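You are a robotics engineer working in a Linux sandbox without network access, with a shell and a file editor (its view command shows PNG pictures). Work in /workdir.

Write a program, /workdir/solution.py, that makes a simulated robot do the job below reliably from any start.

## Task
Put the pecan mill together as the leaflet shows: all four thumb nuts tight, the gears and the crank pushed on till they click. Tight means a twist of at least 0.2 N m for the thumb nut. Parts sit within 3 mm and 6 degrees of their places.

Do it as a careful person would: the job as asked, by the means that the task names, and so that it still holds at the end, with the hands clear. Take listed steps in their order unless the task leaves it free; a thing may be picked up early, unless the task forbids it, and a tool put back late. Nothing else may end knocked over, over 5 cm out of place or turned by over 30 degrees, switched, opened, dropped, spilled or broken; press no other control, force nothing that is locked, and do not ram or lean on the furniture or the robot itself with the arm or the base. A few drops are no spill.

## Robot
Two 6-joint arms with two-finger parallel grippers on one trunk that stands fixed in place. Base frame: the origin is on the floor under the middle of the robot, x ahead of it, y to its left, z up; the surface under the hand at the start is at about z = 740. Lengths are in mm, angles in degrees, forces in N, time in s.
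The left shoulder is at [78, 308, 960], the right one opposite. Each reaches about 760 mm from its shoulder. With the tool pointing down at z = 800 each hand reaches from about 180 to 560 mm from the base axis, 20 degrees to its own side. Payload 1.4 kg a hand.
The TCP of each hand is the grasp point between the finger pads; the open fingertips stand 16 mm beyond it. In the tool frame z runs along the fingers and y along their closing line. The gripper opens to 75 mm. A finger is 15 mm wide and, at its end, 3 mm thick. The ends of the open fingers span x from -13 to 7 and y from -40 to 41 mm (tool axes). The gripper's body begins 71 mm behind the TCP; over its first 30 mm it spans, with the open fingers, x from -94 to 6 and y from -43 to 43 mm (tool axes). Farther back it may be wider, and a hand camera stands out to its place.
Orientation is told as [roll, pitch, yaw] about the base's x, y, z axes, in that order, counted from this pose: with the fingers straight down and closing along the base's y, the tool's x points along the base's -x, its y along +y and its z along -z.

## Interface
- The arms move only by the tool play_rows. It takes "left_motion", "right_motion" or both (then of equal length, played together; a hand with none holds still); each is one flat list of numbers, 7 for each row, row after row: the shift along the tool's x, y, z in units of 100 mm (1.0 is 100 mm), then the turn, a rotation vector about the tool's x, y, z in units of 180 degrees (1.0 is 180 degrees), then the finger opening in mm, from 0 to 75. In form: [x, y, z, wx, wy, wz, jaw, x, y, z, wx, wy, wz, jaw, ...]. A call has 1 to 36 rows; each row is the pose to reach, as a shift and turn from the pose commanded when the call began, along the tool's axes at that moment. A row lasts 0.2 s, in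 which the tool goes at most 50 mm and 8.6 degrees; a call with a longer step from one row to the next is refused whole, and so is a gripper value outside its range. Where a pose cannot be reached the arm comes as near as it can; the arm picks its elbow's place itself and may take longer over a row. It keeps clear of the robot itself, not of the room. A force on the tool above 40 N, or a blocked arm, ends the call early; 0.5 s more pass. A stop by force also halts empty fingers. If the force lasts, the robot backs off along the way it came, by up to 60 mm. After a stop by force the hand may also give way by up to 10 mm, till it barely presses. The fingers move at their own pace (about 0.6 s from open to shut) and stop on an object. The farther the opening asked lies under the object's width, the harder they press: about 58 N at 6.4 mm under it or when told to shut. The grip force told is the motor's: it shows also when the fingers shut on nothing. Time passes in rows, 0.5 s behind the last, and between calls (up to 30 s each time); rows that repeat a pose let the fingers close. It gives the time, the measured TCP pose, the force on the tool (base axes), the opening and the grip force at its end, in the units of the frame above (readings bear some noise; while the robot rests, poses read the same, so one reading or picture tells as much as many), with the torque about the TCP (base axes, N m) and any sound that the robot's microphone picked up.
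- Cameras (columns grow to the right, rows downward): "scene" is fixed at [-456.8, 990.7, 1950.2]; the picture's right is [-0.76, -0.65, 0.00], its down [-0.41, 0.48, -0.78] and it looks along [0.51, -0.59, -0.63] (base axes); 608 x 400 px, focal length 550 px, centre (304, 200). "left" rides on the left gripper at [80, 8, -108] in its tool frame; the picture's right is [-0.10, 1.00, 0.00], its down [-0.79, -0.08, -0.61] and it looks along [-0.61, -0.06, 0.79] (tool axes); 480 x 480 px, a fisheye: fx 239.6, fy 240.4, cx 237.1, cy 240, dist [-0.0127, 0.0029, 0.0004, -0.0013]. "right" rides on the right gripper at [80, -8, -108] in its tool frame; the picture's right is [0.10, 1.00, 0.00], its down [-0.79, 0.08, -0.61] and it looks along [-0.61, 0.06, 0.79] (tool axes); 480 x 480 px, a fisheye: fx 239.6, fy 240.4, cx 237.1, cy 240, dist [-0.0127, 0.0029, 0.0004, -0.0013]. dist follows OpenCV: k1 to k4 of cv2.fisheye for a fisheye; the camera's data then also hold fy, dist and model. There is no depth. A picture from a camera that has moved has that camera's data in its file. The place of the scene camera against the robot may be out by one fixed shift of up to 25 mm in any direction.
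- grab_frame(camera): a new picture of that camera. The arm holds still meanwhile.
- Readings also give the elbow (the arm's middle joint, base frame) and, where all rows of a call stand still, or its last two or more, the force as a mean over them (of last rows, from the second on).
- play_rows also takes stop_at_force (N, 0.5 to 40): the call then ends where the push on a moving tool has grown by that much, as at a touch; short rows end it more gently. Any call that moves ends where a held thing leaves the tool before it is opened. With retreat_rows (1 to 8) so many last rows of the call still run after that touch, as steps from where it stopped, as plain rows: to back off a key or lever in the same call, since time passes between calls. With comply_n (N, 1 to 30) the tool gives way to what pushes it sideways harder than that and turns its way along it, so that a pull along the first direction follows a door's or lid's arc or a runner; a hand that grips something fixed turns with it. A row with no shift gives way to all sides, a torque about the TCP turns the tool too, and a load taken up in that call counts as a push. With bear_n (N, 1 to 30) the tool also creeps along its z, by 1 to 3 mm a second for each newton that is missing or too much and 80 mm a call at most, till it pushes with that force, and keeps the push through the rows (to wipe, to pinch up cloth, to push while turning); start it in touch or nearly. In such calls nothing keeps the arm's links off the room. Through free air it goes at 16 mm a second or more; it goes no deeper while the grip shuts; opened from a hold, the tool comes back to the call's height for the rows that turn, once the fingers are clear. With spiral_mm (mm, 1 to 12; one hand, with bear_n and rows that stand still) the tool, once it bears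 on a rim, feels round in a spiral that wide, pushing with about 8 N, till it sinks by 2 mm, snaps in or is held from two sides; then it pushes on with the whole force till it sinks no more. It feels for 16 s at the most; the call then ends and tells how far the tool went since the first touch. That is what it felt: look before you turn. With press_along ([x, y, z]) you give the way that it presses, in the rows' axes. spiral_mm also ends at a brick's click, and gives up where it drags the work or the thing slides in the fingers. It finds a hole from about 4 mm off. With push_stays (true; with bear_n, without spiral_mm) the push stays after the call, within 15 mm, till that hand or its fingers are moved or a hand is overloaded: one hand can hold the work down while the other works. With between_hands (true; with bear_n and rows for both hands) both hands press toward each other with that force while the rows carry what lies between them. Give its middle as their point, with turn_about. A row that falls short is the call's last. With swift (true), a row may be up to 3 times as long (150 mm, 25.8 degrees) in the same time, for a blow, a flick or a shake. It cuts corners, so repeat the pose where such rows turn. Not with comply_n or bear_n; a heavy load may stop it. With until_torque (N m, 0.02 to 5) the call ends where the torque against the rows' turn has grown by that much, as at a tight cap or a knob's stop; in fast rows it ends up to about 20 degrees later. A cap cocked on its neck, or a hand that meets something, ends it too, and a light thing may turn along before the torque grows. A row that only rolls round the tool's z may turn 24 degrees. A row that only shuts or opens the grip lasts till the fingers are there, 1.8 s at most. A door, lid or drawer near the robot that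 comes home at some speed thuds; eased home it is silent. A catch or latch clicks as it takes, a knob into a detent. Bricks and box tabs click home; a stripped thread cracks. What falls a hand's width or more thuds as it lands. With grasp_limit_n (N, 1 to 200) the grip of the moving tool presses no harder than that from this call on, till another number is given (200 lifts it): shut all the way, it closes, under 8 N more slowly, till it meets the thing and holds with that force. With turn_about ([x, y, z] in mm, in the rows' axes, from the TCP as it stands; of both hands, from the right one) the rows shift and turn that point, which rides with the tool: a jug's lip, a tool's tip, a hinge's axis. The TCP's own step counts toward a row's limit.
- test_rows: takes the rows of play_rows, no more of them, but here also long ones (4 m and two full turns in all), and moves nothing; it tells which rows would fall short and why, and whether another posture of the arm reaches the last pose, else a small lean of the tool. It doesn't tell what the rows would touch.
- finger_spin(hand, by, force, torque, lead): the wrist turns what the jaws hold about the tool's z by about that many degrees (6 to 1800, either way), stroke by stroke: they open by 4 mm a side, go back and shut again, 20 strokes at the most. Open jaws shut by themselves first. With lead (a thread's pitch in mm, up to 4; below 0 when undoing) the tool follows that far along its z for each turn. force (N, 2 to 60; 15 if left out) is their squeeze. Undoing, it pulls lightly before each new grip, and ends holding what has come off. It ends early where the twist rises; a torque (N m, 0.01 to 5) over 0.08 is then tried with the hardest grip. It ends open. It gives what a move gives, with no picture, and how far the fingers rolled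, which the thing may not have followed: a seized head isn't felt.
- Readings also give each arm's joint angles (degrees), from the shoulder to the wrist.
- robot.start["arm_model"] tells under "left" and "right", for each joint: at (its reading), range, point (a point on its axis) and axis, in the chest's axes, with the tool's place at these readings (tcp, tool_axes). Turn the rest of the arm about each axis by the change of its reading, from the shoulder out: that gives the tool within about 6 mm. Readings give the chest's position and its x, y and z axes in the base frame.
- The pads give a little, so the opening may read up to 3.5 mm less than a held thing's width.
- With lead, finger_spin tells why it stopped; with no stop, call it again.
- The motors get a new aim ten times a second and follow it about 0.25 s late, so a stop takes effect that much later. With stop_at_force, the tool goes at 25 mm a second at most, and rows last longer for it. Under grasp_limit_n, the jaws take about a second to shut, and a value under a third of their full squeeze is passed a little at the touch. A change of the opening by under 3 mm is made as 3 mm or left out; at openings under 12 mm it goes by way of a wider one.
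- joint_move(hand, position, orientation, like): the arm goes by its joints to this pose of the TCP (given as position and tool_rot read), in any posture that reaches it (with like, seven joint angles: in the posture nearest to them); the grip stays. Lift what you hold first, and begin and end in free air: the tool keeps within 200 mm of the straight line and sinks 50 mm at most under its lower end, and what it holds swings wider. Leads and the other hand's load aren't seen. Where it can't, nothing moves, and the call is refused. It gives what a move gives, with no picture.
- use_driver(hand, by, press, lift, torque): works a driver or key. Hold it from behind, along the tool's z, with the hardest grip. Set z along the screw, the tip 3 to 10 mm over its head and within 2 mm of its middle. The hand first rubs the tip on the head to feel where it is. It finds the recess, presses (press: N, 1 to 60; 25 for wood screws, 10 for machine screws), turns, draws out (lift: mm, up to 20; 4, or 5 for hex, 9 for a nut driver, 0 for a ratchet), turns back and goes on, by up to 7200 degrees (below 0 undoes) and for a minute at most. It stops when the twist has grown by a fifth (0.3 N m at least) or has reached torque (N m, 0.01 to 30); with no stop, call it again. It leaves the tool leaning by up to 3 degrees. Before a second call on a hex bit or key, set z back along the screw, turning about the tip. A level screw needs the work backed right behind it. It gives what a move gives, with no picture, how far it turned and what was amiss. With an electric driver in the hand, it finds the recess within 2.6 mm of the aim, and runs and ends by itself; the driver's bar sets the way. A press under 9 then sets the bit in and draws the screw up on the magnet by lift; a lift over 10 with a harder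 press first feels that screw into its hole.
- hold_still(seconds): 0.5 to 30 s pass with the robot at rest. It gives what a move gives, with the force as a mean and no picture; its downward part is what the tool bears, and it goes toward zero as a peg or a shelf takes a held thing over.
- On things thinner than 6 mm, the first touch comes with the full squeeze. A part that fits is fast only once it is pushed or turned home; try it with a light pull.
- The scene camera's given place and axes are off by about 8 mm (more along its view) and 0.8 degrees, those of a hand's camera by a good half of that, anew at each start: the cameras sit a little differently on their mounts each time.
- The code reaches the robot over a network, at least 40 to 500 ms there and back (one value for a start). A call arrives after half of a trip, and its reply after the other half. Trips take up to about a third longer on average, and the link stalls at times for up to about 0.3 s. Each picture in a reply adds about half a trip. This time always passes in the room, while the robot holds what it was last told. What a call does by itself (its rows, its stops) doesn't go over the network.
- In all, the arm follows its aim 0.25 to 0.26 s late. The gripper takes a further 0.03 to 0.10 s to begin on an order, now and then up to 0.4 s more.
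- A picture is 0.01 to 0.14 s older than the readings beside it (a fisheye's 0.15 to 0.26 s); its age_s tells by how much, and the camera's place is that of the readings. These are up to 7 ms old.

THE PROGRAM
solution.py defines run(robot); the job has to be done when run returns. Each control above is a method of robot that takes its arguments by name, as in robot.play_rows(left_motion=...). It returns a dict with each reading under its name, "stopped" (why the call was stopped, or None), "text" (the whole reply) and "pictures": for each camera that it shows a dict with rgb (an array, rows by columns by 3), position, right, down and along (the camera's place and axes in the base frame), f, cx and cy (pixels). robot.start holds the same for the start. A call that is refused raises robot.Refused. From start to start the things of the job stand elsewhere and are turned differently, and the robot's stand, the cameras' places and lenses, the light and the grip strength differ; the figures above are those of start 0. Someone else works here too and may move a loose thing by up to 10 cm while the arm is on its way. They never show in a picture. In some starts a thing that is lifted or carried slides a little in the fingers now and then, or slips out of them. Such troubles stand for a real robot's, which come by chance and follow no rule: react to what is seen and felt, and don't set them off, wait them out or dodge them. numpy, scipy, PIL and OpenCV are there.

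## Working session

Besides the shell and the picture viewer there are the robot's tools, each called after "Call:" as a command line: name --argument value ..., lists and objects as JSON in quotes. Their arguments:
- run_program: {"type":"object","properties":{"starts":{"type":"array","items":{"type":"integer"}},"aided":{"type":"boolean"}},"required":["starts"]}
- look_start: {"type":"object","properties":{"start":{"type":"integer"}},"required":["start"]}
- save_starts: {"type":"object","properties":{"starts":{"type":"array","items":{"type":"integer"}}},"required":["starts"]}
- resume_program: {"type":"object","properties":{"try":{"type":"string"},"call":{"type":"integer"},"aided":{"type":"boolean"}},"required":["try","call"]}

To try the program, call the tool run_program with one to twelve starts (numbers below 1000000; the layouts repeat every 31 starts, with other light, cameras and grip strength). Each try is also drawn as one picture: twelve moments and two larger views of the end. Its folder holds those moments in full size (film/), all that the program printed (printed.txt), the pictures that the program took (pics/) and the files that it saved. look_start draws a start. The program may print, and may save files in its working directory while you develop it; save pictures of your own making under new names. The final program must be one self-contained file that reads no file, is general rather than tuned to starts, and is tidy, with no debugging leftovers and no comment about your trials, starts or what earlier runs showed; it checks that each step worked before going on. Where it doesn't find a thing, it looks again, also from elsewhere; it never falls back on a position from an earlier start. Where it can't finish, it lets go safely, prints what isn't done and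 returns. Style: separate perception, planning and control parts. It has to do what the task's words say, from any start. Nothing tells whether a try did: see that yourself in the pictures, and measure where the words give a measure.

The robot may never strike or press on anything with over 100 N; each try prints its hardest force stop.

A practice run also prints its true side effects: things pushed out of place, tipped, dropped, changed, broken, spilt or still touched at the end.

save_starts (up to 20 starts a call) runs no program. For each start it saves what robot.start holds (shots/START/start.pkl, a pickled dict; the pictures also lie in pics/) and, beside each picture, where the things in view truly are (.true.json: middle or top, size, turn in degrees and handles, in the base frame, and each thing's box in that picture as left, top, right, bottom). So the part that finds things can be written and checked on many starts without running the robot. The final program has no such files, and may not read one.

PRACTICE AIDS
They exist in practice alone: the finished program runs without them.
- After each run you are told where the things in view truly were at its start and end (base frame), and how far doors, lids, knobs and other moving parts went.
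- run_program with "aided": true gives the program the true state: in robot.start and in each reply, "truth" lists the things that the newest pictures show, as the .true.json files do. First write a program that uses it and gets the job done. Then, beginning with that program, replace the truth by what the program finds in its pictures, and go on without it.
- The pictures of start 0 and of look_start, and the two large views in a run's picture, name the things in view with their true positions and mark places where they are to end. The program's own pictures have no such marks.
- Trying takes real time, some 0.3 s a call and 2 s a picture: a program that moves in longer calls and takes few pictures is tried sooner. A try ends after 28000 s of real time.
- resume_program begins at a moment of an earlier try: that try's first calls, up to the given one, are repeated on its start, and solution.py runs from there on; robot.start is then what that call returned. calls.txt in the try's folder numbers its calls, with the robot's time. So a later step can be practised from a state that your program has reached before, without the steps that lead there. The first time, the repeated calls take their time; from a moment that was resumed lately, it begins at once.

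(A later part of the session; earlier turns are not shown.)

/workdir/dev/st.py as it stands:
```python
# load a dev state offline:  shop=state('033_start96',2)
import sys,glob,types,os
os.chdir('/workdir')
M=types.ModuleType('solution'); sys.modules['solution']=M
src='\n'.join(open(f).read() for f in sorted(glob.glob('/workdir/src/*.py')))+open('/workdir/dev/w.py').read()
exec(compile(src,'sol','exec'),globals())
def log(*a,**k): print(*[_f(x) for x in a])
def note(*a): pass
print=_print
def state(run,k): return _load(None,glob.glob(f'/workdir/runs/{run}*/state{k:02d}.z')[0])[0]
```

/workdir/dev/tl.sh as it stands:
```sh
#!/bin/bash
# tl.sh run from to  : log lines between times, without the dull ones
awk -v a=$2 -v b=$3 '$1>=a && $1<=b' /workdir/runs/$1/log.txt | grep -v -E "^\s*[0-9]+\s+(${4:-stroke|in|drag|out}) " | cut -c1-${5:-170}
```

```bash
cd /workdir; dev/tl.sh 041_start132 3545 3690 "stroke|drag|mill" 150; echo ...; dev/tl.sh 041_start132 3964 4050 "stroke|drag|mill" 150; echo; grep -A1 -E "mouth" runs/041_start1{34,38,42}/log.txt | tail -0; grep -h -E "^ *[0-9]+ +(probe|in) " runs/041_start142/log.txt | awk '$1>2890' | cut -c1-80
```

```text
 3549   see crank 1.2 [-4.4 0.0 0.3 -0.4 -0.4 -0.2]
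 3551   see crank 1.13 [1.7 -0.6 0.3 -0.5 -0.1 0.2]
 3555   shut [-1.7 -0.4 -0.8 0.1 -0.3 0.4] w 21.0
 3558   held 0.58  [-0.3 -0.0 -1.0 -1.3 -0.3 -0.3] w 21.0
 3558 insert crank right z [0.8 0.3 -0.4]
 3570   held 0.53  [-0.9 0.6 1.0 -1.7 1.7 -0.2] w 21.0
 3576   held 0.55  [0.3 -0.4 0.5 -1.1 0.4 1.7] w 21.0
 3579   mouth [-8.3 -122.2 106.7] [TRUE [[-4.2 -121.9 102.0] 4 91 [821.0 863.0]]]
 3581   in 13.1 13.0 [-0.0 -0.7 0.0]
 3583   in 5.0 8.4 [1.2 -2.1 -0.0]
 3584   in 0.4 8.5 [3.9 -3.9 -0.0]
 3590   probe 0 8.5 [-1.3 1.7 0.0]
 3592   braces 12 short 9.0 
 3609   press 8 True [-0.6 -0.8 1.3] [-7.9 0.0 -0.3] [-4.2 0.1 -3.2] 
 3611   press 12 True [0.3 -1.4 1.1] [-12.1 -0.6 -1.2] [-4.1 0.2 -3.1] 
 3615   press 16 True [0.8 -1.2 1.4] [-16.1 -1.4 -1.4] [-5.2 0.1 -3.5] 
 3617   press 20 True [1.8 -0.9 2.6] [-19.6 -1.9 -1.8] [-5.2 0.1 -3.6] 
 3621   press 24 True [2.6 -0.4 3.7] [-22.2 -1.3 -1.5] [-7.6 -0.1 -5.5] 
 3623   press 28 True [3.6 -0.7 4.1] [-26.5 -2.2 -2.8] [-7.6 -0.0 -5.6] 
 3627   press 32 True [4.8 -1.4 4.3] [-28.8 -1.9 -3.1] [-8.5 -0.8 -5.1] 
 3641   probe 0 7.3 [-0.7 -0.5 -0.4]
 3644   press 8 True [-1.8 -0.7 0.2] [-9.1 -0.1 -1.4] [-4.0 0.4 -2.9] 
 3646   press 12 True [-0.7 -0.5 0.8] [-12.2 -0.8 -1.7] [-4.0 0.4 -3.3] 
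 3650   press 16 True [-0.1 -1.1 0.8] [-15.1 -1.7 -0.4] [-6.5 0.3 -4.8] 
 3652   press 20 True [0.7 -1.2 1.2] [-20.2 -1.8 -1.7] [-6.2 0.3 -4.7] 
 3656   press 24 True [1.5 -1.2 1.5] [-23.7 -1.6 -0.5] [-7.4 -0.4 -5.3] 
 3658   press 28 True [2.8 -0.9 3.1] [-26.8 -2.3 -1.7] [-7.4 -0.4 -5.3] 
 3662   press 32 True [3.3 -1.3 3.2] [-29.7 -2.6 -1.8] [-8.3 -0.6 -5.7] 
 3684   out 19.0
 3684 TROUBLE the crank does not click @put_in>press_home
 3684 put back crank
...
 3964   held 0.52  [-1.0 0.8 -0.6 0.2 -1.2 -0.8] w 21.0
 3964 insert crank right z [0.9 0.3 -0.4]
 3976   held 0.61  [-2.0 0.5 0.4 -2.1 2.4 -2.2] w 21.0
 3986   held 0.56  [0.1 0.1 -2.5 1.3 -1.3 0.6] w 21.0
 3990   mouth [-7.3 -122.1 105.5] [TRUE [[-6.3 -123.8 101.0] 0 91 [820.0 863.0]]]
 3992   in 13.2 12.0 [-1.2 0.7 0.0]
 3994   in 4.0 5.1 [1.0 -0.2 -0.0]
 3995   in -2.9 4.5 [4.1 -4.1 -0.0]
 4001   probe 0 -0.6 [-4.5 2.6 -5.2]
 4003   in -3 -4.8 [-3.5 1.2 0.0]
 4005   braces 12 short -4.1 
 4022   press 8 True [0.3 -0.9 1.0] [-7.8 -1.1 -0.6] [-3.9 0.5 -2.7] 
 4024   press 12 True [1.5 -1.1 1.7] [-11.0 -0.4 -1.8] [-3.8 0.5 -2.6] 
 4027   press 16 True [3.1 -1.5 2.5] [-13.5 0.5 -0.8] [-6.2 0.2 -4.3] heard: snap
 4047   confirm crank 1.05 [0.6 3.0 -0.2 -2.2 -0.9 -2.2] [TRUE [[20.2 -97.2 86.0] 1 90 [786.0 866.0]]]
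 4047 STEP 22 putting the finger guard in calls 1561 cpu 201
 4047 take finger guard [432.0 -313.0 740.0] -1 cost 2.7 jaw 27.6 z [0.6 0.0 -0.8]

 2935   in 14.7 15.8 [-0.6 -1.2 -0.0]
 2936   in 7.8 9.0 [-0.9 0.8 0.0]
 2938   in 1.0 1.5 [-1.1 0.6 -0.0]
 2939   in -3 -1.8 [-1.1 -0.5 -0.0]
 3036   in 33.3 33.4 [0.1 0.5 0.0]
 3038   in 25.4 26.5 [-0.5 0.6 0.0]
 3039   in 18.5 19.0 [0.1 0.8 0.0]
 3041   in 11.0 11.5 [-0.2 1.6 0.0]
 3043   in 3.5 4.4 [-0.5 0.7 0.0]
 3044   in -3 -0.9 [-0.9 1.0 -0.0]
 3165   in 13.3 12.9 [-0.3 0.6 0.0]
 3167   in 4.9 6.2 [-0.7 0.0 -0.0]
 3168   in -1.8 5.8 [-3.2 1.5 -0.0]
 3174   probe 0 2.5 [2.5 -1.8 -3.4]
 3176   in -3 -1.5 [-0.7 -0.9 -0.0]
 3263   in 52.0 52.0 [0.9 1.5 0.0]
 3265   in 44.0 44.0 [-0.3 -1.1 0.0]
 3266   in 36.0 38.8 [0.8 -0.1 0.0]
 3268   in 30.8 31.1 [0.1 -0.7 0.0]
 3270   in 23.1 23.1 [0.5 0.9 0.0]
 3271   in 15.1 18.2 [0.3 -0.8 0.0]
 3273   in 10.2 10.3 [0.7 0.2 0.0]
 3274   in 2.3 2.7 [0.2 -0.5 0.0]
 3276   in -3 -2.3 [-0.3 0.4 -0.0]
 3324   in 9.9 9.7 [0.6 -0.6 0.0]
 3326   in 1.7 1.6 [-0.0 1.1 0.0]
 3327   in -3 -0.2 [0.8 0.4 0.0]
```

```bash
cd /workdir; dev/tl.sh 041_start134 2660 2770 "stroke|drag|mill" 150; ls runs/041_start134/n26[789]* runs/041_start134/n270*; dev/tl.sh 041_start132 3110 3275 "stroke|drag|mill" 170; ls runs/041_start132/n31[0-9]*; cat dev/pick.py
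```

```text
 2667   confirm finger guard 0.98 [0.6 1.4 -1.1 -0.5 -0.1 0.0] [TRUE [[-0.3 1.6 177.0] 0 0 [895.0 940.0]]]
 2667 STEP 23 putting the hopper lid in calls 1042 cpu 114
 2667 take hopper lid [539.0 -266.0 740.0] -1 cost 1.4 jaw 38 z [0.5 0.6 -0.6]
 2680   see hopper lid 0.71 [3.0 -1.4 -0.6 -0.2 0.4 0.3]
 2680 TROUBLE the hopper lid is not where it was @put_in>fetch>take>close_in
 2700 search 0 3 [[hopper lid [542.0 -264.0 740.0] 1.01]] doubtful []
 2700 take hopper lid [542.0 -264.0 740.0] -1 cost 1.4 jaw 38 z [0.5 0.6 -0.6]
 2706   see hopper lid 0.74 [-0.0 -0.3 -1.2 -0.1 0.6 0.1]
 2706 TROUBLE the hopper lid is not where it was @put_in>fetch>take>close_in
 2728 search 0 3 [[hopper lid [542.0 -264.0 740.0] 1.03]] doubtful []
 2728 take hopper lid [542.0 -264.0 740.0] -1 cost 1.4 jaw 38 z [0.5 0.6 -0.6]
 2734   see hopper lid 0.71 [0.1 -0.5 -1.1 -0.1 0.6 -0.0]
 2734 TROUBLE the hopper lid is not where it was @put_in>fetch>take>close_in
 2756 search 0 3 [[hopper lid [542.0 -264.0 740.0] 1.03]] doubtful []
 2756 take hopper lid [542.0 -264.0 740.0] -1 cost 1.4 jaw 38 z [0.5 0.6 -0.6]
 2762   see hopper lid 0.72 [0.5 -0.6 -1.0 -0.2 0.5 -0.2]
 2762 TROUBLE the hopper lid is not where it was @put_in>fetch>take>close_in
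runs/041_start134/n2680_178.jpg
runs/041_start134/n2706_179.jpg
 3111   shut [-1.0 -0.4 1.5 -0.2 0.2 -0.1] w 18.9
 3113   held 0.32  [0.6 0.4 -0.2 0.2 0.5 -0.0] w 18.9
 3113 insert brass gear right z [0.8 0.4 -0.4]
 3116   STOP right at [9.8 51.4 56.4 65.7 57.9 85.7] rows [10.1 60.0 54.9 66.7 57.7 85.7] [48.1 -2.5 143.0 -54.7 107.6 63.7] [stopped in row 4 (right hand): the held thin
 3116 TROUBLE the right arm stopped: stopped in row 4 (right hand): the held thing left the tool; the commanded pose is now the measured one @put_in>insert>go>travel>foll
 3162   inspect 5 [[[519.2 -78.9 759.9] [0.0 0.0 -10.0] 1.08] [[519.9 -82.4 760.0] [0.0 0.0 -10.0] 1.13]] [[[513.0 -84.0 750.0] 41.0 0]]
 3162 search 0 3 [[brass gear [519.0 -79.0 760.0] 1.08]] doubtful []
 3162 take brass gear [520.0 -82.0 760.0] -1 cost 3.3 jaw 56 z [0.6 0.3 -0.8]
 3168   see brass gear 0.77 [-7.5 2.7 1.4 -0.1 -0.3 0.2]
 3168 TROUBLE the brass gear is not where it was @put_in>fetch>take>close_in
 3211   inspect 5 [[[518.6 -78.7 759.9] [0.0 -0.0 -10.0] 1.09] [[519.7 -82.5 760.0] [0.0 0.0 -10.0] 1.16]] [[[513.0 -84.0 750.0] 41.0 0]]
 3211 search 0 3 [[brass gear [519.0 -79.0 760.0] 1.09]] doubtful []
 3211 take brass gear [520.0 -83.0 760.0] -1 cost 3.3 jaw 56 z [0.6 0.3 -0.8]
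 3218   see brass gear 0.73 [-7.6 3.4 1.3 -0.1 -0.3 -0.0]
 3218 TROUBLE the brass gear is not where it was @put_in>fetch>take>close_in
 3261   inspect 5 [[[518.8 -78.7 759.9] [-0.0 0.0 -10.0] 1.09] [[519.9 -82.5 760.0] [0.0 0.0 -10.0] 1.16]] [[[513.0 -84.0 750.0] 41.0 0]]
 3261 search 0 3 [[brass gear [519.0 -79.0 760.0] 1.09]] doubtful []
 3261 take brass gear [520.0 -83.0 760.0] -1 cost 3.3 jaw 56 z [0.6 0.3 -0.8]
 3267   see brass gear 0.73 [-7.6 3.9 1.3 -0.3 -0.2 0.0]
 3267 TROUBLE the brass gear is not where it was @put_in>fetch>take>close_in
runs/041_start132/n3113_228.jpg
runs/041_start132/n3162_229.jpg
runs/041_start132/n3162_230.jpg
runs/041_start132/n3162_231.jpg
runs/041_start132/n3168_232.jpg
import sys,glob,re,cv2,numpy as np
# pick.py out cols crop(x0,y0,x1,y1|-) scale run:time[:k] ...
out,cols,crop,sc=sys.argv[1],int(sys.argv[2]),sys.argv[3],float(sys.argv[4]); ims=[]
for a in sys.argv[5:]:
    r,t,*k=a.split(':'); fs=sorted(glob.glob(f'/workdir/runs/{r}/n*.jpg')); d=[abs(int(re.search(r'n(\d+)_',f.split('/')[-1]).group(1))-int(t)) for f in fs]
    c=[f for f,x in zip(fs,d) if x==min(d)]; im=cv2.imread(c[int(k[0]) if k else -1]); head=im[:34,:480].copy()
    if crop!='-': x0,y0,x1,y1=map(int,crop.split(',')); im=im[y0:y1,x0:x1].copy(); w=min(480,im.shape[1]); im[:34,:w]=head[:,:w]
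    ims.append(cv2.resize(im,None,fx=sc,fy=sc,interpolation=cv2.INTER_AREA))
while len(ims)%cols: ims.append(ims[0]*0)
cv2.imwrite(out,np.vstack([np.hstack(ims[i:i+cols]) for i in range(0,len(ims),cols)]),[1,85])
```

```bash
cd /workdir; python3 dev/pick.py v/a.jpg 2 200,150,760,710 1 041_start134:2680 041_start134:2706 041_start132:3168 041_start132:3162:0
```

```text
(no output)
```

View /workdir/v/a.jpg

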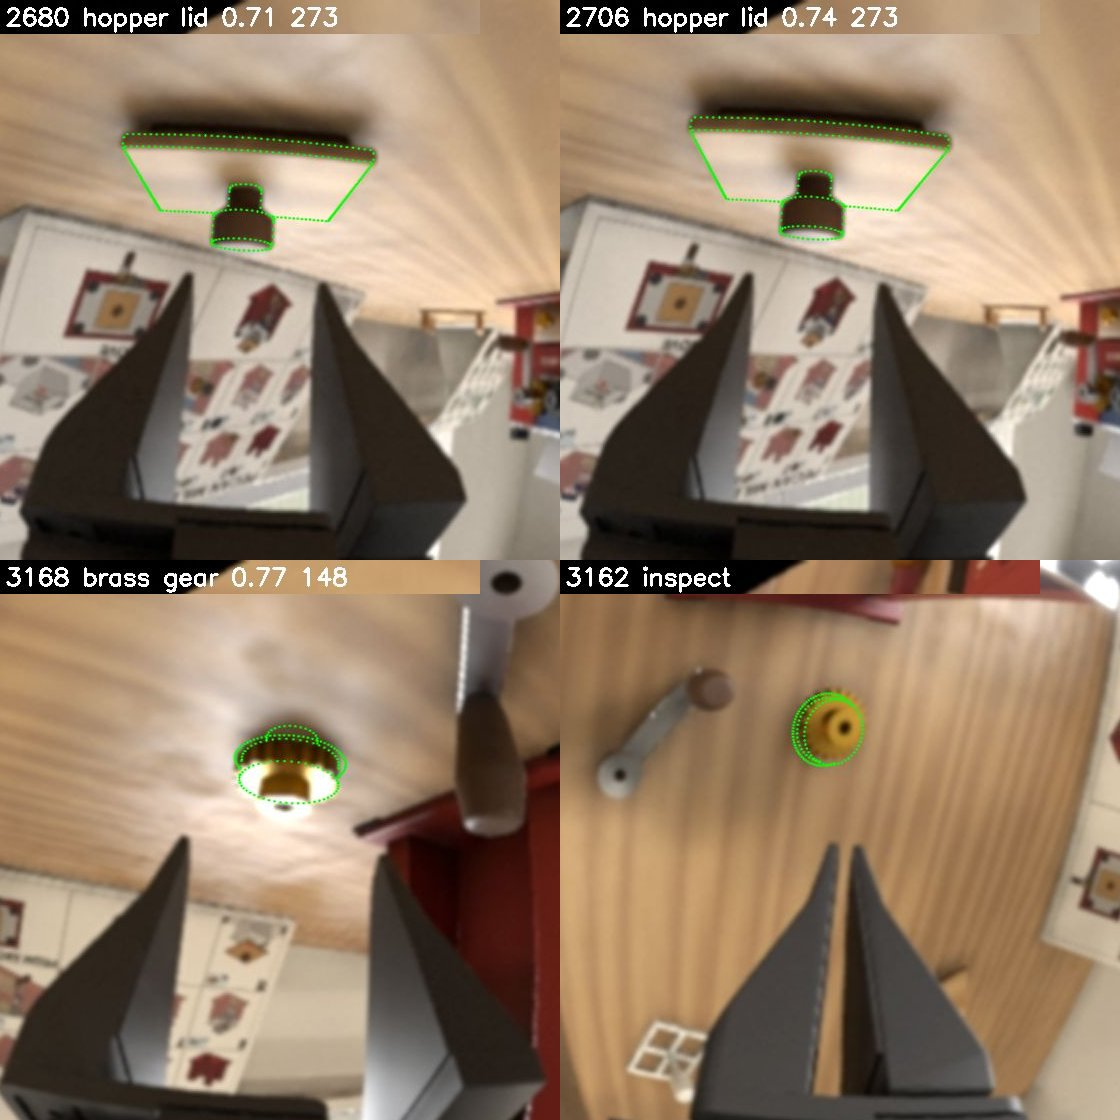

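```bash
cd /workdir; cat src/43_finder.py; sed -n 95,230p src/30_vision.py
```

```text
# ---------------------------------------------------------------- perception: finding parts

PAINTS = ("grey", "silver", "black", "white", "blue", "brass", "brown", "wooden")
LAYERS = np.array([4.0, 13.0, 22.0, 31.0, 42.0])
CELL = 4.0


def ramp(value, zero, one):
    return np.clip((value - zero) / (one - zero), 0, 1)


def paint_maps(view, window=np.s_[:, :]):
    """For each pixel and each of the paints, how well they agree: from 0 to 255."""
    light, red, blue = cv2.split(view.tint(window))
    rgb = np.float32(view.rgb[window]) + 8
    bluish = np.maximum(ramp(blue, 0.4, 0.55), ramp(rgb[..., 2] / rgb[..., 0], 1.1, 1.3) * ramp(red, -0.15, -0.25))
    grey = ramp(blue, 0.05, 0.15) * ramp(blue, 0.55, 0.42) * ramp(red, -0.01, -0.08)
    black = np.maximum(grey * ramp(light, 0.0, -0.35), ramp(light, -0.7, -1.1) * ramp(blue, -0.3, -0.1) * ramp(red, 0.25, 0.1))
    white = ramp(blue, 0.02, 0.11) * (1 - bluish) * ramp(red, 0.01, -0.05) * ramp(light, -0.7, -0.25)
    brown = ramp(red + 0.55 * blue, 0.02, 0.06) * ramp(light, -0.05, -0.2) * ramp(red, 0.35, 0.25) * ramp(blue, -0.2, -0.08)
    wooden = ramp(abs(light), 0.12, 0.35) * ramp(blue, 0.13, 0.06) * ramp(blue, -0.6, -0.4) * ramp(red, 0.4, 0.3)
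    return np.uint8(255 * np.dstack([grey, grey, black, white, bluish, ramp(blue, -0.3, -0.55), brown, wooden]))


def sight_lines(view, screens, rim=0):
    """The pixels that are taken neither by the hand nor by the screens (shapes with their places on the bench)."""
    mask, there = np.zeros_like(view.open_sight, np.uint8), inv(view.camera)
    for shape, place in screens:
        mask |= silhouette(view, shape, there @ place)
    return view.open_sight & (cv2.dilate(mask, np.ones((2 * rim + 1,) * 2)) == 0)


@lru_cache(maxsize=None)
def stencils(kind, rest):
    """For each turn of a lying part, weights on the cells round it: for its paints inside it, against them beside it."""
    place, period = (kind.rests + kind.tumbles)[rest]
    half = int(np.hypot(*apply(place, kind.shape.corners)[:, :2].T).max() / CELL) + 5
    grid = np.stack(np.meshgrid(*[CELL * np.arange(-half, half + 1)] * 2, LAYERS, indexing="ij"), axis=-1)
    coats = {paint: Shape([Piece(p.corners) for p in kind.shape.pieces if p.paint == paint])
             for paint in {p.paint for p in kind.shape.pieces} - {None}}
    found = {}
    for yaw in np.arange(0, max(period, 1), 15 if half < 22 else 10):
        points = apply(inv(spin(Z, yaw) @ place), grid.reshape(-1, 3))
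        found[yaw] = []
        for paint, coat in coats.items():
            depth = coat.depth(points).reshape(grid.shape[:-1])
            inside = ramp(depth, 1.5, -1.5)
            beside = (depth.min(axis=2, keepdims=True) > 7) & (depth < 15) & inside.any(axis=(0, 1))
            weights = (inside / inside.sum() - beside / beside.sum()) / len(coats)
            found[yaw] += [(PAINTS.index(paint), layer, np.float32(weights[..., layer]))
                           for layer in range(len(LAYERS)) if weights[..., layer].any()]
    return found


Guess = namedtuple("Guess", "score kind place usual")


class PaintVotes:
    """For cells above a stretch of the bench, the share of the pictures that show each paint there."""

    def __init__(self, views, screens, low=(100, -720), high=(900, 720)):
        self.grid = bench_grid(CELL, TABLE + LAYERS, low, high).astype(np.float32)
        votes, seen = np.zeros(self.grid.shape[:-1] + (len(PAINTS),), np.float32), np.float32(0.02)
        for view in views:
            points = apply(np.float32(inv(view.camera)), self.grid)
            pixels = view.project(points)
            weight = view.sample(pixels, np.uint8(sight_lines(view, screens)))
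            weight *= (250 / np.linalg.norm(points, axis=-1)) ** 4
            votes += weight[..., None] * view.sample(pixels, paint_maps(view))
            seen = seen + weight
        self.shares = np.ascontiguousarray((votes / (255 * seen[..., None])).transpose(3, 2, 0, 1))

    def guesses(self, kind, count, fallen):
        """The likeliest spots for a kind of part; for each the ways that it may lie there, the best first."""
        rests = kind.rests + kind.tumbles * fallen
        ways = [(rest, yaw) for rest in range(len(rests)) for yaw in stencils(kind, rest)]
        scores = np.array([sum(cv2.filter2D(self.shares[paint, layer], -1, weights)
                               for paint, layer, weights in stencils(kind, rest)[yaw]) for rest, yaw in ways])
        best = scores.max(axis=0)
        peaks = np.argwhere((best >= cv2.dilate(best, np.ones((9, 9)))) & (best > 0.1))
        for i, j in peaks[np.argsort(-best[tuple(peaks.T)])[:count]]:
            near = np.s_[max(i - 4, 0):i + 5, max(j - 4, 0):j + 5]
            spots = self.grid[near][:, :, 0, :2].reshape(-1, 2)
            guesses = [Guess(score[near].max(), kind, flat_pose(*spots[score[near].argmax()], yaw, TABLE) @ rests[rest].place, rest == 0)
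                       for (rest, yaw), score in zip(ways, scores)]
            yield sorted((g for g in guesses if g.score > 0.6 * best[i, j]), key=lambda g: -g.score)


def screens_for(view, things):
    there = inv(view.camera)
    return [view.hand] + [(shape, there @ place, 1.0) for shape, place in things]


def near_things(things, spot, reach=170):
    return [(shape, place) for shape, place in things if np.linalg.norm(apply(place, shape.centre) - spot) < shape.radius + reach]


def best_views(views, shape, place, things, count):
    """The pictures that show a thing the largest and least hidden."""
    points = apply(place, shape.centre + 0.6 * (shape.corners[::len(shape.corners) // 8] - shape.centre))
    rated = []
    for view in views:
        camera = view.camera
        clear = view.sample(view.project(apply(inv(camera), points)), np.uint8(view.open_sight))[:] > 0
        for screen, at in things:
            clear &= ~screen.hides(apply(inv(at), points), apply(inv(at), camera[:3, 3]), 3.0)
        rated.append(clear.mean() ** 2 / np.linalg.norm(camera[:3, 3] - points.mean(axis=0)))
    return [views[k] for k in np.argsort(rated)[::-1][:count] if rated[k] > 1 / 900]


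def paint_match(view, shape, place, screens):
    """By how much more a shape's paints show within its outline than round it."""
    whole = silhouette(view, shape, place)
    window = cv2.dilate(whole, np.ones((13, 13)))
    x, y, w, h = cv2.boundingRect(window)
    crop, sight = np.s_[y:y + h, x:x + w], view.open_sight.copy()
    for screen, at, _ in screens[1:]:
        sight &= (silhouette(view, screen, at) == 0) | (at[2, 3] > place[2, 3])
    around = (window > cv2.dilate(whole, np.ones((5, 5))))[crop] & sight[crop]
    if not around.any():
        return 0.0
    maps, matches = paint_maps(view, crop) / 255, []
    for paint in {p.paint for p in shape.pieces} - {None}:
        within = (silhouette(view, shape, place, [p for p in shape.pieces if p.paint == paint]) & sight)[crop] > 0
        if within.any():
            shown = maps[..., PAINTS.index(paint)]
            matches.append(shown[within].mean() - shown[around].mean())
    return np.mean(matches or [0.0])


Find = namedtuple("Find", "score kind place sightings")


def measure(kind, start, views, screens, calibration):
    """Fits a lying part in several pictures at once, and rates how well it matches them: above 1 is a match."""
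    shape, place = kind.shape, start
    doubts = [calibration.doubt(view, start) for view in views]
    for reach, sideways, yaw in ((9, 6, 6), (4, 1.5, 1.5)):
        loose = bench_doubt(place, sideways, min(sideways, kind.lift), yaw)
        fits = [search_shape(view, shape, inv(view.camera) @ place, doubt + loose, hidden, reach)
                for view, doubt, hidden in zip(views, doubts, screens)]
        measures = [(view.camera @ fit.place, (fit_noise(fit) + doubt) / (fit.score + 0.01) ** 2)
                    for view, fit, doubt in zip(views, fits, doubts)]
        place = merge(start, bench_doubt(start, 20, kind.lift, 20, 0.02), measures)
        if np.mean(sorted(fit.score for fit in fits)[-3:]) < 0.55 * kind.pass_mark:
            return Find(0.0, kind, start, [])
    best = sorted(zip(views, fits, screens), key=lambda seen: -seen[1].score)[:3]
    score = np.mean([fit.score + 0.3 * paint_match(view, shape, fit.place, hidden) for view, fit, hidden in best])
    return Find(score / kind.pass_mark, kind, place, list(zip(views, fits)))


def examine(guesses, views, things, calibration):
    """Tries the ways that a part may lie at a spot against the edges in the best pictures."""
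    kind, spot = guesses[0].kind, guesses[0].place
    things = near_things(things, spot[:3, 3])
    views = best_views(views, kind.shape, spot, things, 5)
    if len(views) < 2:
        return Find(0.0, kind, spot, [])
    screens = [screens_for(view, things) for view in views]

    def promise(guess):
        return 0.5 * guess.score + 0.05 * guess.usual + np.mean([
            likely_shifts(view, kind.shape, inv(view.camera) @ guess.place, hidden, 9, 1)[0][1]
            for view, hidden in zip(views[:3], screens)])

    rivals, finds = sorted(guesses[:60 if kind.small else 24], key=promise, reverse=True) if len(guesses) > 1 else guesses, []
    while rivals and len(finds) < (7 if kind.small else 3) and (not finds or finds[0][0].score > 0):
        finds.append((measure(kind, rivals[0].place, views, screens, calibration), rivals[0]))
        rivals = [g for g in rivals if gap(g.place, finds[-1][1].place @ kind.turns)[1].min() > 40]
    return max(finds, key=lambda tried: tried[0].score * (1 + 0.04 * tried[1].usual))[0]


def overlaps(kind, place, things):
    core = apply(place, kind.shape.centre + 0.7 * (kind.balls[:, :3] - kind.shape.centre))
    return any(np.mean(shape.depth(apply(inv(at), core)) < 7) > 0.3 for shape, at in near_things(things, place[:3, 3], 60))


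def find_parts(kind, count, fallen, votes, views, things, calibration):
    """Up to so many matches or near matches for a kind of part, apart from the things that are known."""
    finds = []
    for guesses in votes.guesses(kind, 8 + 4 * count, fallen):
        taken = things + [(kind.shape, find.place) for find in finds if find.score > 1.08]
        if len(taken) == len(things) + count:
            break
        if not overlaps(kind, guesses[0].place, taken):
            finds.append(examine(guesses, views, taken, calibration))
    chosen = []
    for find in sorted(finds, key=lambda find: -find.score):
        if find.score > 0.75 and not overlaps(kind, find.place, things + [(kind.shape, other.place) for other in chosen]):
            chosen.append(find)
    return chosen[:count]


def bare_share(views, screens):
    """For each cell of the bench, the share of the pictures that show nothing there but wood or the screens."""
    grid = bench_grid(CELL)[:, :, 0]
    votes = seen = 0.1
    for view in views:
        light, red, blue = cv2.split(view.tint(np.s_[:, :]))
        rough = cv2.morphologyEx(light, cv2.MORPH_GRADIENT, np.ones((3, 3)))
        bare = ramp(rough, 0.22, 0.12) * ramp(abs(blue + 0.05), 0.2, 0.13) * ramp(abs(red + 0.5 * blue), 0.07, 0.04)
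        points = apply(inv(view.camera), grid)
        pixels = view.project(points)
        weight = view.sample(pixels, np.uint8(sight_lines(view, screens, 5))) * np.minimum(1, 330 / np.linalg.norm(points, axis=-1)) ** 4
        votes, seen = votes + weight * view.sample(pixels, cv2.erode(bare, np.ones((3, 3)))), seen + weight
    return votes / seen
    points, tangents = shape.outline(eye)
    keep = view.covers(view.project(apply(place, points)))
    keep &= abs(np.sum(unit(points - eye) * tangents, axis=1)) < 0.97
    keep[keep] = ~shape.hides(points[keep], eye)
    for screen, at, margin in screens:
        there = inv(at)
        keep[keep] = ~screen.hides(apply(there @ place, points[keep]), there[:3, 3], margin)
    return points[keep], tangents[keep]


def edge_geometry(view, place, points, tangents):
    """Pixels of edge points, the edges' normals there, and how a step of the shape moves them along these."""
    seen = apply(place, points)
    pixels = view.project(seen)
    rates = np.stack([(view.project(seen + 0.01 * place[:3, k]) - pixels) / 0.01 for k in range(3)], axis=-1)
    along = unit(np.einsum("nij,nj->ni", rates, tangents))
    normals = np.c_[-along[:, 1], along[:, 0]]
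    pull = np.einsum("ni,nij->nj", normals, rates)
    return pixels, normals, np.c_[pull, np.radians(1) * np.cross(points, pull)]


def edge_strength(view, pixels, normals, reach):
    """Colour contrast across each edge point at half-pixel offsets along its normal."""
    offsets = np.arange(-2 * reach - 2, 2 * reach + 3) / 2
    along = np.c_[normals[:, 1], -normals[:, 0]]
    lines = pixels[:, None] + normals[:, None] * offsets[None, :, None]
    colours = sum(view.sample(lines + k * along[:, None]) for k in (-1.5, 0, 1.5)) / 3
    change = np.linalg.norm(colours[:, 4:] - colours[:, :-4], axis=-1)
    level = np.linalg.norm(colours.mean(axis=1), axis=-1, keepdims=True)
    return offsets[2:-2], change / (0.5 * level + 40)


def find_edges(view, pixels, normals, reach):
    """For each edge point the offsets of the three strongest picture edges near it, and their weights."""
    offsets, strength = edge_strength(view, pixels, normals, reach)
    before, middle, after = strength[:, :-2], strength[:, 1:-1], strength[:, 2:]
    peaks = np.where((middle > before) & (middle >= after), middle, 0.0)
    best = np.argsort(-peaks, axis=1)[:, :3]
    rows = np.arange(len(pixels))[:, None]
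    fine = 0.25 * (before - after) / np.minimum(before - 2 * middle + after, -1e-6)
    weight = np.clip((peaks[rows, best] - 0.04) / 0.16, 0, None)
    return offsets[1:-1][best] + np.clip(fine[rows, best], -0.25, 0.25), np.minimum(weight, weight ** 0.3)


Fit = namedtuple("Fit", "place score count info")


def fit_shape(view, shape, guess, doubt, screens=(), reaches=(10, 6, 3, 2), start=None):
    """Moves a shape from a guessed place (camera axes; doubt: its covariance) onto the picture's edges."""
    place = guess if start is None else start
    prior = np.linalg.inv(doubt)
    for reach in reaches:
        points, tangents = visible_edges(view, shape, place, screens)
        if len(points) < 8:
            return Fit(guess, 0.0, 0, np.zeros((6, 6)))
        pixels, normals, rates = edge_geometry(view, place, points, tangents)
        offsets, weights = find_edges(view, pixels, normals, reach)
        drift, step = pose_step(inv(guess) @ place), np.zeros(6)
        trust = min(1.0, 40 / len(points))
        for width in np.geomspace(0.6 * reach, max(0.5, 0.2 * reach), 6):
            misses = offsets - (rates @ step)[:, None]
            votes = weights * np.exp(-0.5 * (misses / width) ** 2)
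            votes /= votes.sum(axis=1, keepdims=True) + 0.2
            scale = trust / (0.6 * width) ** 2
            info = scale * rates.T @ (rates * votes.sum(axis=1)[:, None])
            step += np.linalg.solve(info + prior, scale * rates.T @ (votes * misses).sum(axis=1) - prior @ (drift + step))
        place = place @ step_pose(step)
    misses = offsets - (rates @ step)[:, None]
    score = np.mean(np.max(np.minimum(weights, 1) * np.exp(-0.5 * (misses / 0.8) ** 2), axis=1))
    return Fit(place, score, len(points), info)


def silhouette(view, shape, place, pieces=None):
    """The part of the picture that a shape, or some pieces of it, cover."""
    mask = np.zeros(tuple(view.size[::-1]), np.uint8)
    for piece in shape.pieces if pieces is None else pieces:
        if len(piece.corners):
            points = apply(place, np.vstack([piece.corners, piece.edges.mean(axis=1)]))
            if points[:, 2].min() > 5:
                cv2.fillConvexPoly(mask, cv2.convexHull(np.round(8 * view.project(points)).astype(np.int32)), 1, shift=3)
    return mask


def swing(view, place, shape, by):
    """The place that a shape has if the camera is turned till it shows so many pixels farther."""
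    ray = unit(apply(place, shape.centre))
    aim = view.rays(view.project(ray) + by)
    return pose(rotation=Rotation.from_rotvec(np.cross(ray, aim)).as_matrix()) @ place


def slide_onto(view, shape, place, evidence, reach):
    """Slides a shape across the picture to where it covers the most evidence (1 for it, -1 against it)."""
    mask = silhouette(view, shape, place)
    x, y, w, h = cv2.boundingRect(mask)
    if not w:
        return place, 0.0
    window = cv2.getRectSubPix(evidence, (w + 2 * reach, h + 2 * reach), (x + (w - 1) / 2, y + (h - 1) / 2))
    _, best, _, at = cv2.minMaxLoc(cv2.matchTemplate(window, np.float32(mask[y:y + h, x:x + w]), cv2.TM_CCORR))
    return swing(view, place, shape, np.array(at) - reach), best


def contrast_maps(rgb):
    """For eight directions, how surely each pixel lies on an edge across that direction."""
    level = 0.5 * np.linalg.norm(rgb, axis=2) + 40
    across, down = [cv2.Sobel(rgb, -1, *axis, scale=0.25) for axis in ((1, 0), (0, 1))]
    xx, xy, yy = [np.sum(a * b, axis=2) / level ** 2 for a, b in ((across, across), (across, down), (down, down))]
    along = [c * c * xx + 2 * c * s * xy + s * s * yy for c, s in circle(1, 0, 8, arc=(0, 180))[:-1, :2]]
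    maps = np.sqrt(np.maximum(np.float32(along), 0))
    return [cv2.GaussianBlur(m, (0, 0), 1.0) for m in np.clip((maps - np.roll(maps, 4, axis=0) - 0.02) / 0.15, 0, 1)]


def likely_shifts(view, shape, place, screens, reach, count=3):
    """The places, slid across the picture by up to so many pixels, where a shape's edges meet the most contrast, and how much."""
    points, tangents = visible_edges(view, shape, place, screens)
    if len(points) < 8:
        return [(place, 0.0)]
    every = len(points) // 150 + 1
    pixels, normals, _ = edge_geometry(view, place, points[::every], tangents[::every])
    pixels = np.round(pixels).astype(int)
    low, span = pixels.min(axis=0), 2 * reach + 1
    maps = contrast_maps(view.sample(pixel_grid(*np.ptp(pixels, axis=0) + span) + low - reach))
    turns = np.round(np.arctan2(normals[:, 1], normals[:, 0]) / np.pi * len(maps)).astype(int) % len(maps)
    sums = sum(maps[k][y:y + span, x:x + span] for k, (x, y) in zip(turns, pixels - low))
    peaks = np.argwhere(sums >= cv2.dilate(sums, np.ones((5, 5))))
    return [(swing(view, place, shape, (x - reach, y - reach)), sums[y, x] / len(pixels))
            for y, x in peaks[np.argsort(-sums[tuple(peaks.T)])[:count]]]


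def search_shape(view, shape, guess, doubt, screens, reach):
    """Fits a shape that may show up to so many pixels away from where it is guessed."""
    def merit(fit):
        drift = pose_step(inv(guess) @ fit.place)
        return fit.score - 0.005 * min(drift @ np.linalg.solve(doubt, drift), 20)

    starts = [place for place, _ in likely_shifts(view, shape, guess, screens, reach, 1 + reach // 8)] + [guess] * (reach > 10)
    return max((fit_shape(view, shape, guess, doubt, screens, (4, 3, 2), start) for start in starts), key=merit)
```

```bash
cd /workdir; grep -E "inspect|fell|DROP" runs/041_start*/log.txt | sed 's/runs\/041_start//; s/\/log.txt://' | cut -c1-260; cat dev/pics.py; ls runs/041_start132/pics | head -5; ls runs/041_start132/pics | wc -l
```

```text
131  404 DROP thumb nut [460.0 -152.0] 1
131  408   fell [[[661.0 155.0 748.0] -141.0 0] [[635.0 -339.0 748.0] -139.0 0]]
131  625 DROP black gear [444.0 -204.0] 1
131  628   fell [[[437.0 -270.0 754.0] -152.0 134]]
131  698   inspect 5 [[[423.4 -285.8 761.1] [-1.3 7.1 -6.9] 1.21] [[425.0 -285.4 761.1] [-1.4 7.1 -6.9] 1.23]] [[[437.0 -270.0 754.0] -152.0 134]]
131  925 DROP finger guard [448.0 -192.0] 1
131  928   fell [[[456.0 -309.0 755.0] -138.0 114]]
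131 1003   inspect 5 [[[428.2 -331.1 764.4] [6.8 6.1 -4.1] 1.55] [[428.4 -330.6 764.5] [6.8 6.1 -4.1] 1.52]] [[[456.0 -309.0 755.0] -138.0 114]]
131 1229 DROP thumb nut [448.0 -192.0] 2
131 1232   fell [[[661.0 155.0 748.0] -141.0 0] [[635.0 -339.0 748.0] -139.0 0] [[536.0 -168.0 757.0] 144.0 90]]
131 4372   inspect 5 [[[444.0 -40.0 753.1] [10.0 -0.7 -0.0] 1.11] [[443.8 -38.8 753.1] [9.9 -1.1 0.0] 1.12]] [[[531.0 154.0 903.0] 174.0 0] [[531.0 6.0 903.0] -104.0 0] [[462.0 -33.0 752.0] 85.0 90]]
132 2679   inspect 5 [[[639.0 -274.3 757.1] [-0.0 -0.0 -10.0] 1.05] [[633.6 -274.4 740.0] [0.0 0.0 10.0] 1.21]] [[[519.0 158.0 903.0] -152.0 0] [[527.0 10.0 909.0] -52.0 0] [[617.0 -280.0 748.0] -84.0 0] [[431.0 152.0 903.0] -39.0 0]]
132 3162   inspect 5 [[[519.2 -78.9 759.9] [0.0 0.0 -10.0] 1.08] [[519.9 -82.4 760.0] [0.0 0.0 -10.0] 1.13]] [[[513.0 -84.0 750.0] 41.0 0]]
132 3211   inspect 5 [[[518.6 -78.7 759.9] [0.0 -0.0 -10.0] 1.09] [[519.7 -82.5 760.0] [0.0 0.0 -10.0] 1.16]] [[[513.0 -84.0 750.0] 41.0 0]]
132 3261   inspect 5 [[[518.8 -78.7 759.9] [-0.0 0.0 -10.0] 1.09] [[519.9 -82.5 760.0] [0.0 0.0 -10.0] 1.16]] [[[513.0 -84.0 750.0] 41.0 0]]
132 3310   inspect 5 [[[518.7 -78.8 759.9] [0.0 -0.0 -10.0] 1.08] [[519.9 -82.2 760.0] [0.0 0.0 -10.0] 1.15]] [[[513.0 -84.0 750.0] 41.0 0]]
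132 3360   inspect 5 [[[518.9 -78.9 760.0] [0.0 -0.0 -10.0] 1.08] [[519.9 -82.0 760.0] [0.0 0.0 -10.0] 1.16]] [[[513.0 -84.0 750.0] 41.0 0]]
132 3409   inspect 5 [[[518.7 -78.8 759.9] [0.0 -0.0 -10.0] 1.09] [[519.8 -82.6 760.0] [0.0 0.0 -10.0] 1.15]] [[[513.0 -84.0 750.0] 41.0 0]]
132 3458   inspect 5 [[[518.7 -79.0 759.9] [0.0 -0.0 -10.0] 1.11] [[519.7 -82.2 760.0] [0.0 0.0 -10.0] 1.14]] [[[513.0 -84.0 750.0] 41.0 0]]
132 3508   inspect 5 [[[519.7 -79.0 759.9] [0.0 -0.0 -10.0] 1.07] [[519.8 -82.5 760.0] [0.0 0.0 -10.0] 1.14]] [[[513.0 -84.0 750.0] 41.0 0]]
135  378 DROP thumb nut [556.0 -460.0] 1
135  382   fell [[[570.0 -445.0 827.0] 118.0 82] [[400.0 -377.0 748.0] 137.0 0]]
135  634 DROP black gear [556.0 -460.0] 1
135  638   fell [[[498.0 -288.0 759.0] -88.0 90]]
135  698   inspect 5 [[[470.4 -305.5 758.9] [10.0 0.1 -0.0] 1.15] [[472.4 -306.3 761.2] [7.1 1.2 -6.9] 1.1]] [[[498.0 -288.0 759.0] -88.0 90]]
135  926 DROP finger guard [556.0 -460.0] 2
135  930   fell [[[584.0 -518.0 755.0] -88.0 114]]
135  981   inspect 5 [[[542.9 -541.5 764.5] [9.1 0.2 -4.1] 1.53] [[538.9 -539.9 764.5] [9.1 0.2 -4.1] 1.47]] [[[584.0 -518.0 755.0] -88.0 114]]
135 1206 DROPTROUBLE the thumb nut is not where it was
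135 1282   inspect 5 [[[346.5 -459.4 740.0] [-0.0 -0.0 10.0] 1.13] [[345.7 -460.7 740.1] [0.0 0.0 10.0] 1.22]] [[[515.0 -525.0 748.0] 38.0 0] [[368.0 -446.0 748.0] 137.0 0] [[420.0 -478.0 748.0] 167.0 0]]
136  304 DROP thumb nut [376.0 268.0] 2
136  308   fell [[[411.0 -19.0 748.0] 85.0 0] [[646.0 18.0 748.0] 30.0 0]]
136  364   inspect 5 [[[452.5 305.9 757.0] [0.0 0.0 -10.0] 1.09] [[450.8 307.4 757.0] [-0.0 0.0 -10.0] 1.15]] [[[411.0 -19.0 748.0] 85.0 0] [[646.0 18.0 748.0] 30.0 0]]
136  407 DROP black gear [544.0 -376.0] 1
136  410   fell [[[543.0 -375.0 750.0] -44.0 0]]
136  461   inspect 5 [[[539.2 -388.1 740.0] [0.0 -0.0 10.0] 1.29] [[537.0 -386.8 740.0] [0.0 -0.0 10.0] 1.23]] [[[543.0 -375.0 750.0] -44.0 0]]
136  475 DROP finger guard [556.0 -276.0] 0
136  478   fell [[[525.0 -238.0 762.0] 1.0 0]]
136  523   inspect 5 [[[523.4 -249.3 740.0] [-0.0 0.0 10.0] 1.39] [[523.6 -250.4 739.9] [-0.0 0.0 10.0] 1.56]] [[[525.0 -238.0 762.0] 1.0 0]]
136  540 DROPTROUBLE the thumb nut is not where it was
136  614   inspect 5 [[[372.3 -16.9 740.0] [0.0 -0.0 10.0] 1.1] [[371.0 -7.8 740.0] [0.0 0.0 10.0] 1.22]] [[[411.0 -19.0 748.0] 85.0 0] [[646.0 18.0 748.0] 30.0 0]]
136 2432   inspect 5 [[[653.7 4.7 743.4] [-5.7 0.3 8.2] 1.04] [[650.0 3.9 743.4] [-5.7 0.5 8.2] 1.14]] [[[514.0 64.0 903.0] 80.0 0] [[643.0 22.0 751.0] 26.0 40] [[434.0 317.0 748.0] 178.0 180]]
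136 2583   inspect 5 [[[656.9 5.7 757.0] [-0.0 -0.0 -10.0] 1.06] [[654.1 4.8 739.9] [0.0 0.0 10.0] 1.18]] [[[493.0 10.0 903.0] 68.0 0] [[653.0 21.0 748.0] 14.0 0] [[434.0 317.0 748.0] 178.0 180]]
136 2788   inspect 5 [[[555.5 332.3 753.1] [-7.3 6.9 -0.0] 1.0] [[550.4 334.3 753.1] [-7.1 7.0 -0.0] 1.14]] [[[493.0 10.0 903.0] 68.0 0] [[529.0 349.0 752.0] -134.0 90] [[434.0 317.0 748.0] 178.0 180]]
136 3557   inspect 5 [[[489.2 -112.7 740.0] [0.0 0.0 10.0] 1.3] [[487.7 -115.5 740.0] [0.0 0.0 10.0] 1.24]] [[[484.0 -105.0 750.0] -2.0 0]]
136 3671   inspect 5 [[[495.9 -120.3 740.0] [0.0 0.0 10.0] 1.24] [[497.0 -121.1 740.0] [0.0 0.0 10.0] 1.26]] [[[493.0 -111.0 750.0] -3.0 0]]
136 4020   inspect 5 [[[311.3 256.5 760.0] [0.0 -0.0 -10.0] 1.29] [[311.0 256.6 760.0] [0.0 -0.0 -10.0] 1.27]] [[[296.0 264.0 750.0] 42.0 0]]
137 2624   inspect 1 [[[618.4 38.3 757.0] [-0.0 -0.0 -10.0] 1.08]] [[[541.0 178.0 903.0] -33.0 0] [[544.0 30.0 903.0] 74.0 0] [[453.0 176.0 903.0] 14.0 0] [[627.0 31.0 748.0] 11.0 0]]
137 2773   inspect 5 [[[605.4 31.9 753.1] [2.5 -9.7 -0.0] 1.02] [[601.7 3.4 753.1] [4.6 8.9 0.0] 1.19]] [[[541.0 178.0 903.0] -33.0 0] [[544.0 30.0 903.0] 74.0 0] [[453.0 176.0 903.0] 14.0 0] [[620.0 12.0 752.0] -27.0 90]]
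137 3183   inspect 5 [[[460.9 -38.7 740.0] [0.0 0.0 10.0] 1.24] [[459.5 -38.3 740.0] [0.0 0.0 10.0] 1.25]] [[[469.0 -42.0 750.0] 112.0 0]]
137 4555   inspect 5 [[[397.2 29.2 760.0] [0.0 -0.0 -10.0] 1.19] [[397.1 28.8 760.0] [0.0 0.0 -10.0] 1.24]] [[[407.0 27.0 750.0] -174.0 180]]
138  298   inspect 5 [[[261.2 -151.7 740.0] [-0.0 0.0 10.0] 1.27] [[261.6 -150.8 740.0] [-0.0 0.0 10.0] 1.29]] [[[246.0 -153.0 750.0] 4.0 0]]
138  400   inspect 4 [[[258.0 -137.5 740.0] [-0.0 0.0 10.0] 1.27] [[259.5 -137.9 740.0] [0.0 0.0 10.0] 1.29]] [[[243.0 -140.0 750.0] 1.0 0]]
138  495   inspect 1 [[[254.5 -124.2 740.0] [0.0 0.0 10.0] 1.28]] [[[240.0 -126.0 750.0] -1.0 0]]
139 2816   inspect 0 [[[739.8 -5.0 753.1] [3.0 -9.6 -0.0] 1.03]] [[[756.0 2.0 752.0] -165.0 90] [[722.0 -41.0 748.0] 72.0 0] [[525.0 187.0 903.0] -140.0 0]]
139 3261   inspect 5 [[[705.8 -54.4 740.0] [0.0 0.0 10.0] 1.04] [[708.0 -54.6 740.0] [0.0 0.0 10.0] 1.18]] [[[756.0 2.0 752.0] -165.0 90] [[722.0 -41.0 748.0] 72.0 0] [[342.0 -337.0 750.0] 42.0 11] [[525.0 187.0 903.0] -140.0 0]]
141 2264   inspect 5 [[[483.1 -226.4 740.0] [0.0 -0.0 10.0] 1.11] [[482.7 -227.2 740.0] [0.0 0.0 10.0] 1.2]] [[[527.0 198.0 903.0] 159.0 0] [[353.0 -472.0 751.0] -74.0 40] [[480.0 -232.0 748.0] -62.0 0] [[525.0 50.0 903.0] -82.0 0]]
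141 2941   inspect 5 [[[356.7 -468.6 743.5] [-1.0 -5.6 8.2] 1.04] [[357.0 -467.7 743.5] [-1.1 -5.6 8.2] 1.01]] [[[526.0 198.0 903.0] 159.0 0] [[353.0 -472.0 751.0] -74.0 40] [[438.0 199.0 903.0] -124.0 0]]
141 3366   inspect 5 [[[242.3 20.3 740.0] [-0.0 -0.0 10.0] 1.19] [[241.7 19.5 740.0] [-0.0 -0.0 10.0] 1.26]] [[[243.0 19.0 750.0] 92.0 0]]
141 3474   inspect 5 [[[239.6 14.5 740.0] [0.0 -0.0 10.0] 1.24] [[239.4 13.6 740.0] [0.0 -0.0 10.0] 1.26]] [[[241.0 13.0 750.0] 73.0 0]]
141 3705   inspect 5 [[[233.8 14.7 740.0] [0.0 -0.0 10.0] 1.22] [[233.1 15.0 740.0] [-0.0 -0.0 10.0] 1.22]] [[[235.0 13.0 750.0] 133.0 0]]
141 3974   inspect 5 [[[223.5 5.1 760.0] [0.0 -0.0 -10.0] 1.24] [[222.2 2.4 740.0] [-0.0 -0.0 10.0] 1.23]] [[[224.0 1.0 750.0] 131.0 0]]
141 4368   inspect 5 [[[254.4 235.7 740.0] [-0.0 -0.0 10.0] 1.13] [[254.2 234.9 740.0] [-0.0 -0.0 10.0] 1.17]] [[[256.0 231.0 750.0] 122.0 0]]
141 4459   inspect 5 [[[249.7 255.6 760.0] [-0.0 -0.0 -10.0] 1.17] [[248.2 255.2 740.0] [-0.0 0.0 10.0] 1.16]] [[[250.0 251.0 750.0] 145.0 0]]
142 2589   inspect 5 [[[379.9 -223.2 740.0] [0.0 0.0 10.0] 1.25] [[380.5 -223.1 740.0] [0.0 0.0 10.0] 1.25]] [[[377.0 -233.0 750.0] -114.0 0]]
142 2728   inspect 5 [[[379.2 -215.8 740.0] [0.0 0.0 10.0] 1.26] [[380.4 -215.2 740.0] [0.0 0.0 10.0] 1.27]] [[[377.0 -225.0 750.0] -116.0 0]]
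142 2870   inspect 5 [[[387.0 -226.0 740.0] [0.0 0.0 10.0] 1.28] [[387.3 -225.4 740.0] [0.0 0.0 10.0] 1.28]] [[[384.0 -236.0 750.0] 98.0 0]]
exec(open('/workdir/dev/st.py').read())
import json,re
from PIL import Image
def pics_of(run):
    t={int(l.split()[0]):float(l.split()[1]) for l in open(f'runs/{run}/calls.txt') if l[0].isdigit()}
    return [(t.get(int(os.path.basename(f).split('_')[0]),0),f) for f in sorted(glob.glob(f'runs/{run}/pics/*.png'),key=lambda f:int(os.path.basename(f).split('_')[0])) if 'scene' not in f]
def view_of(shop,f,width):
    p=json.load(open(f[:-4]+'.json')); p['rgb']=np.array(Image.open(f).convert('RGB'))
    return View(p,shop.hands['right' in f].arm,width)
def view_at(shop,run,t,width):
    return view_of(shop,min((x for x in pics_of(run) if x[0]>t-0.6),key=lambda x:x[0])[1],width)
000_left.json
000_left.png
000_right.json
000_right.png
000_scene.json
814
```

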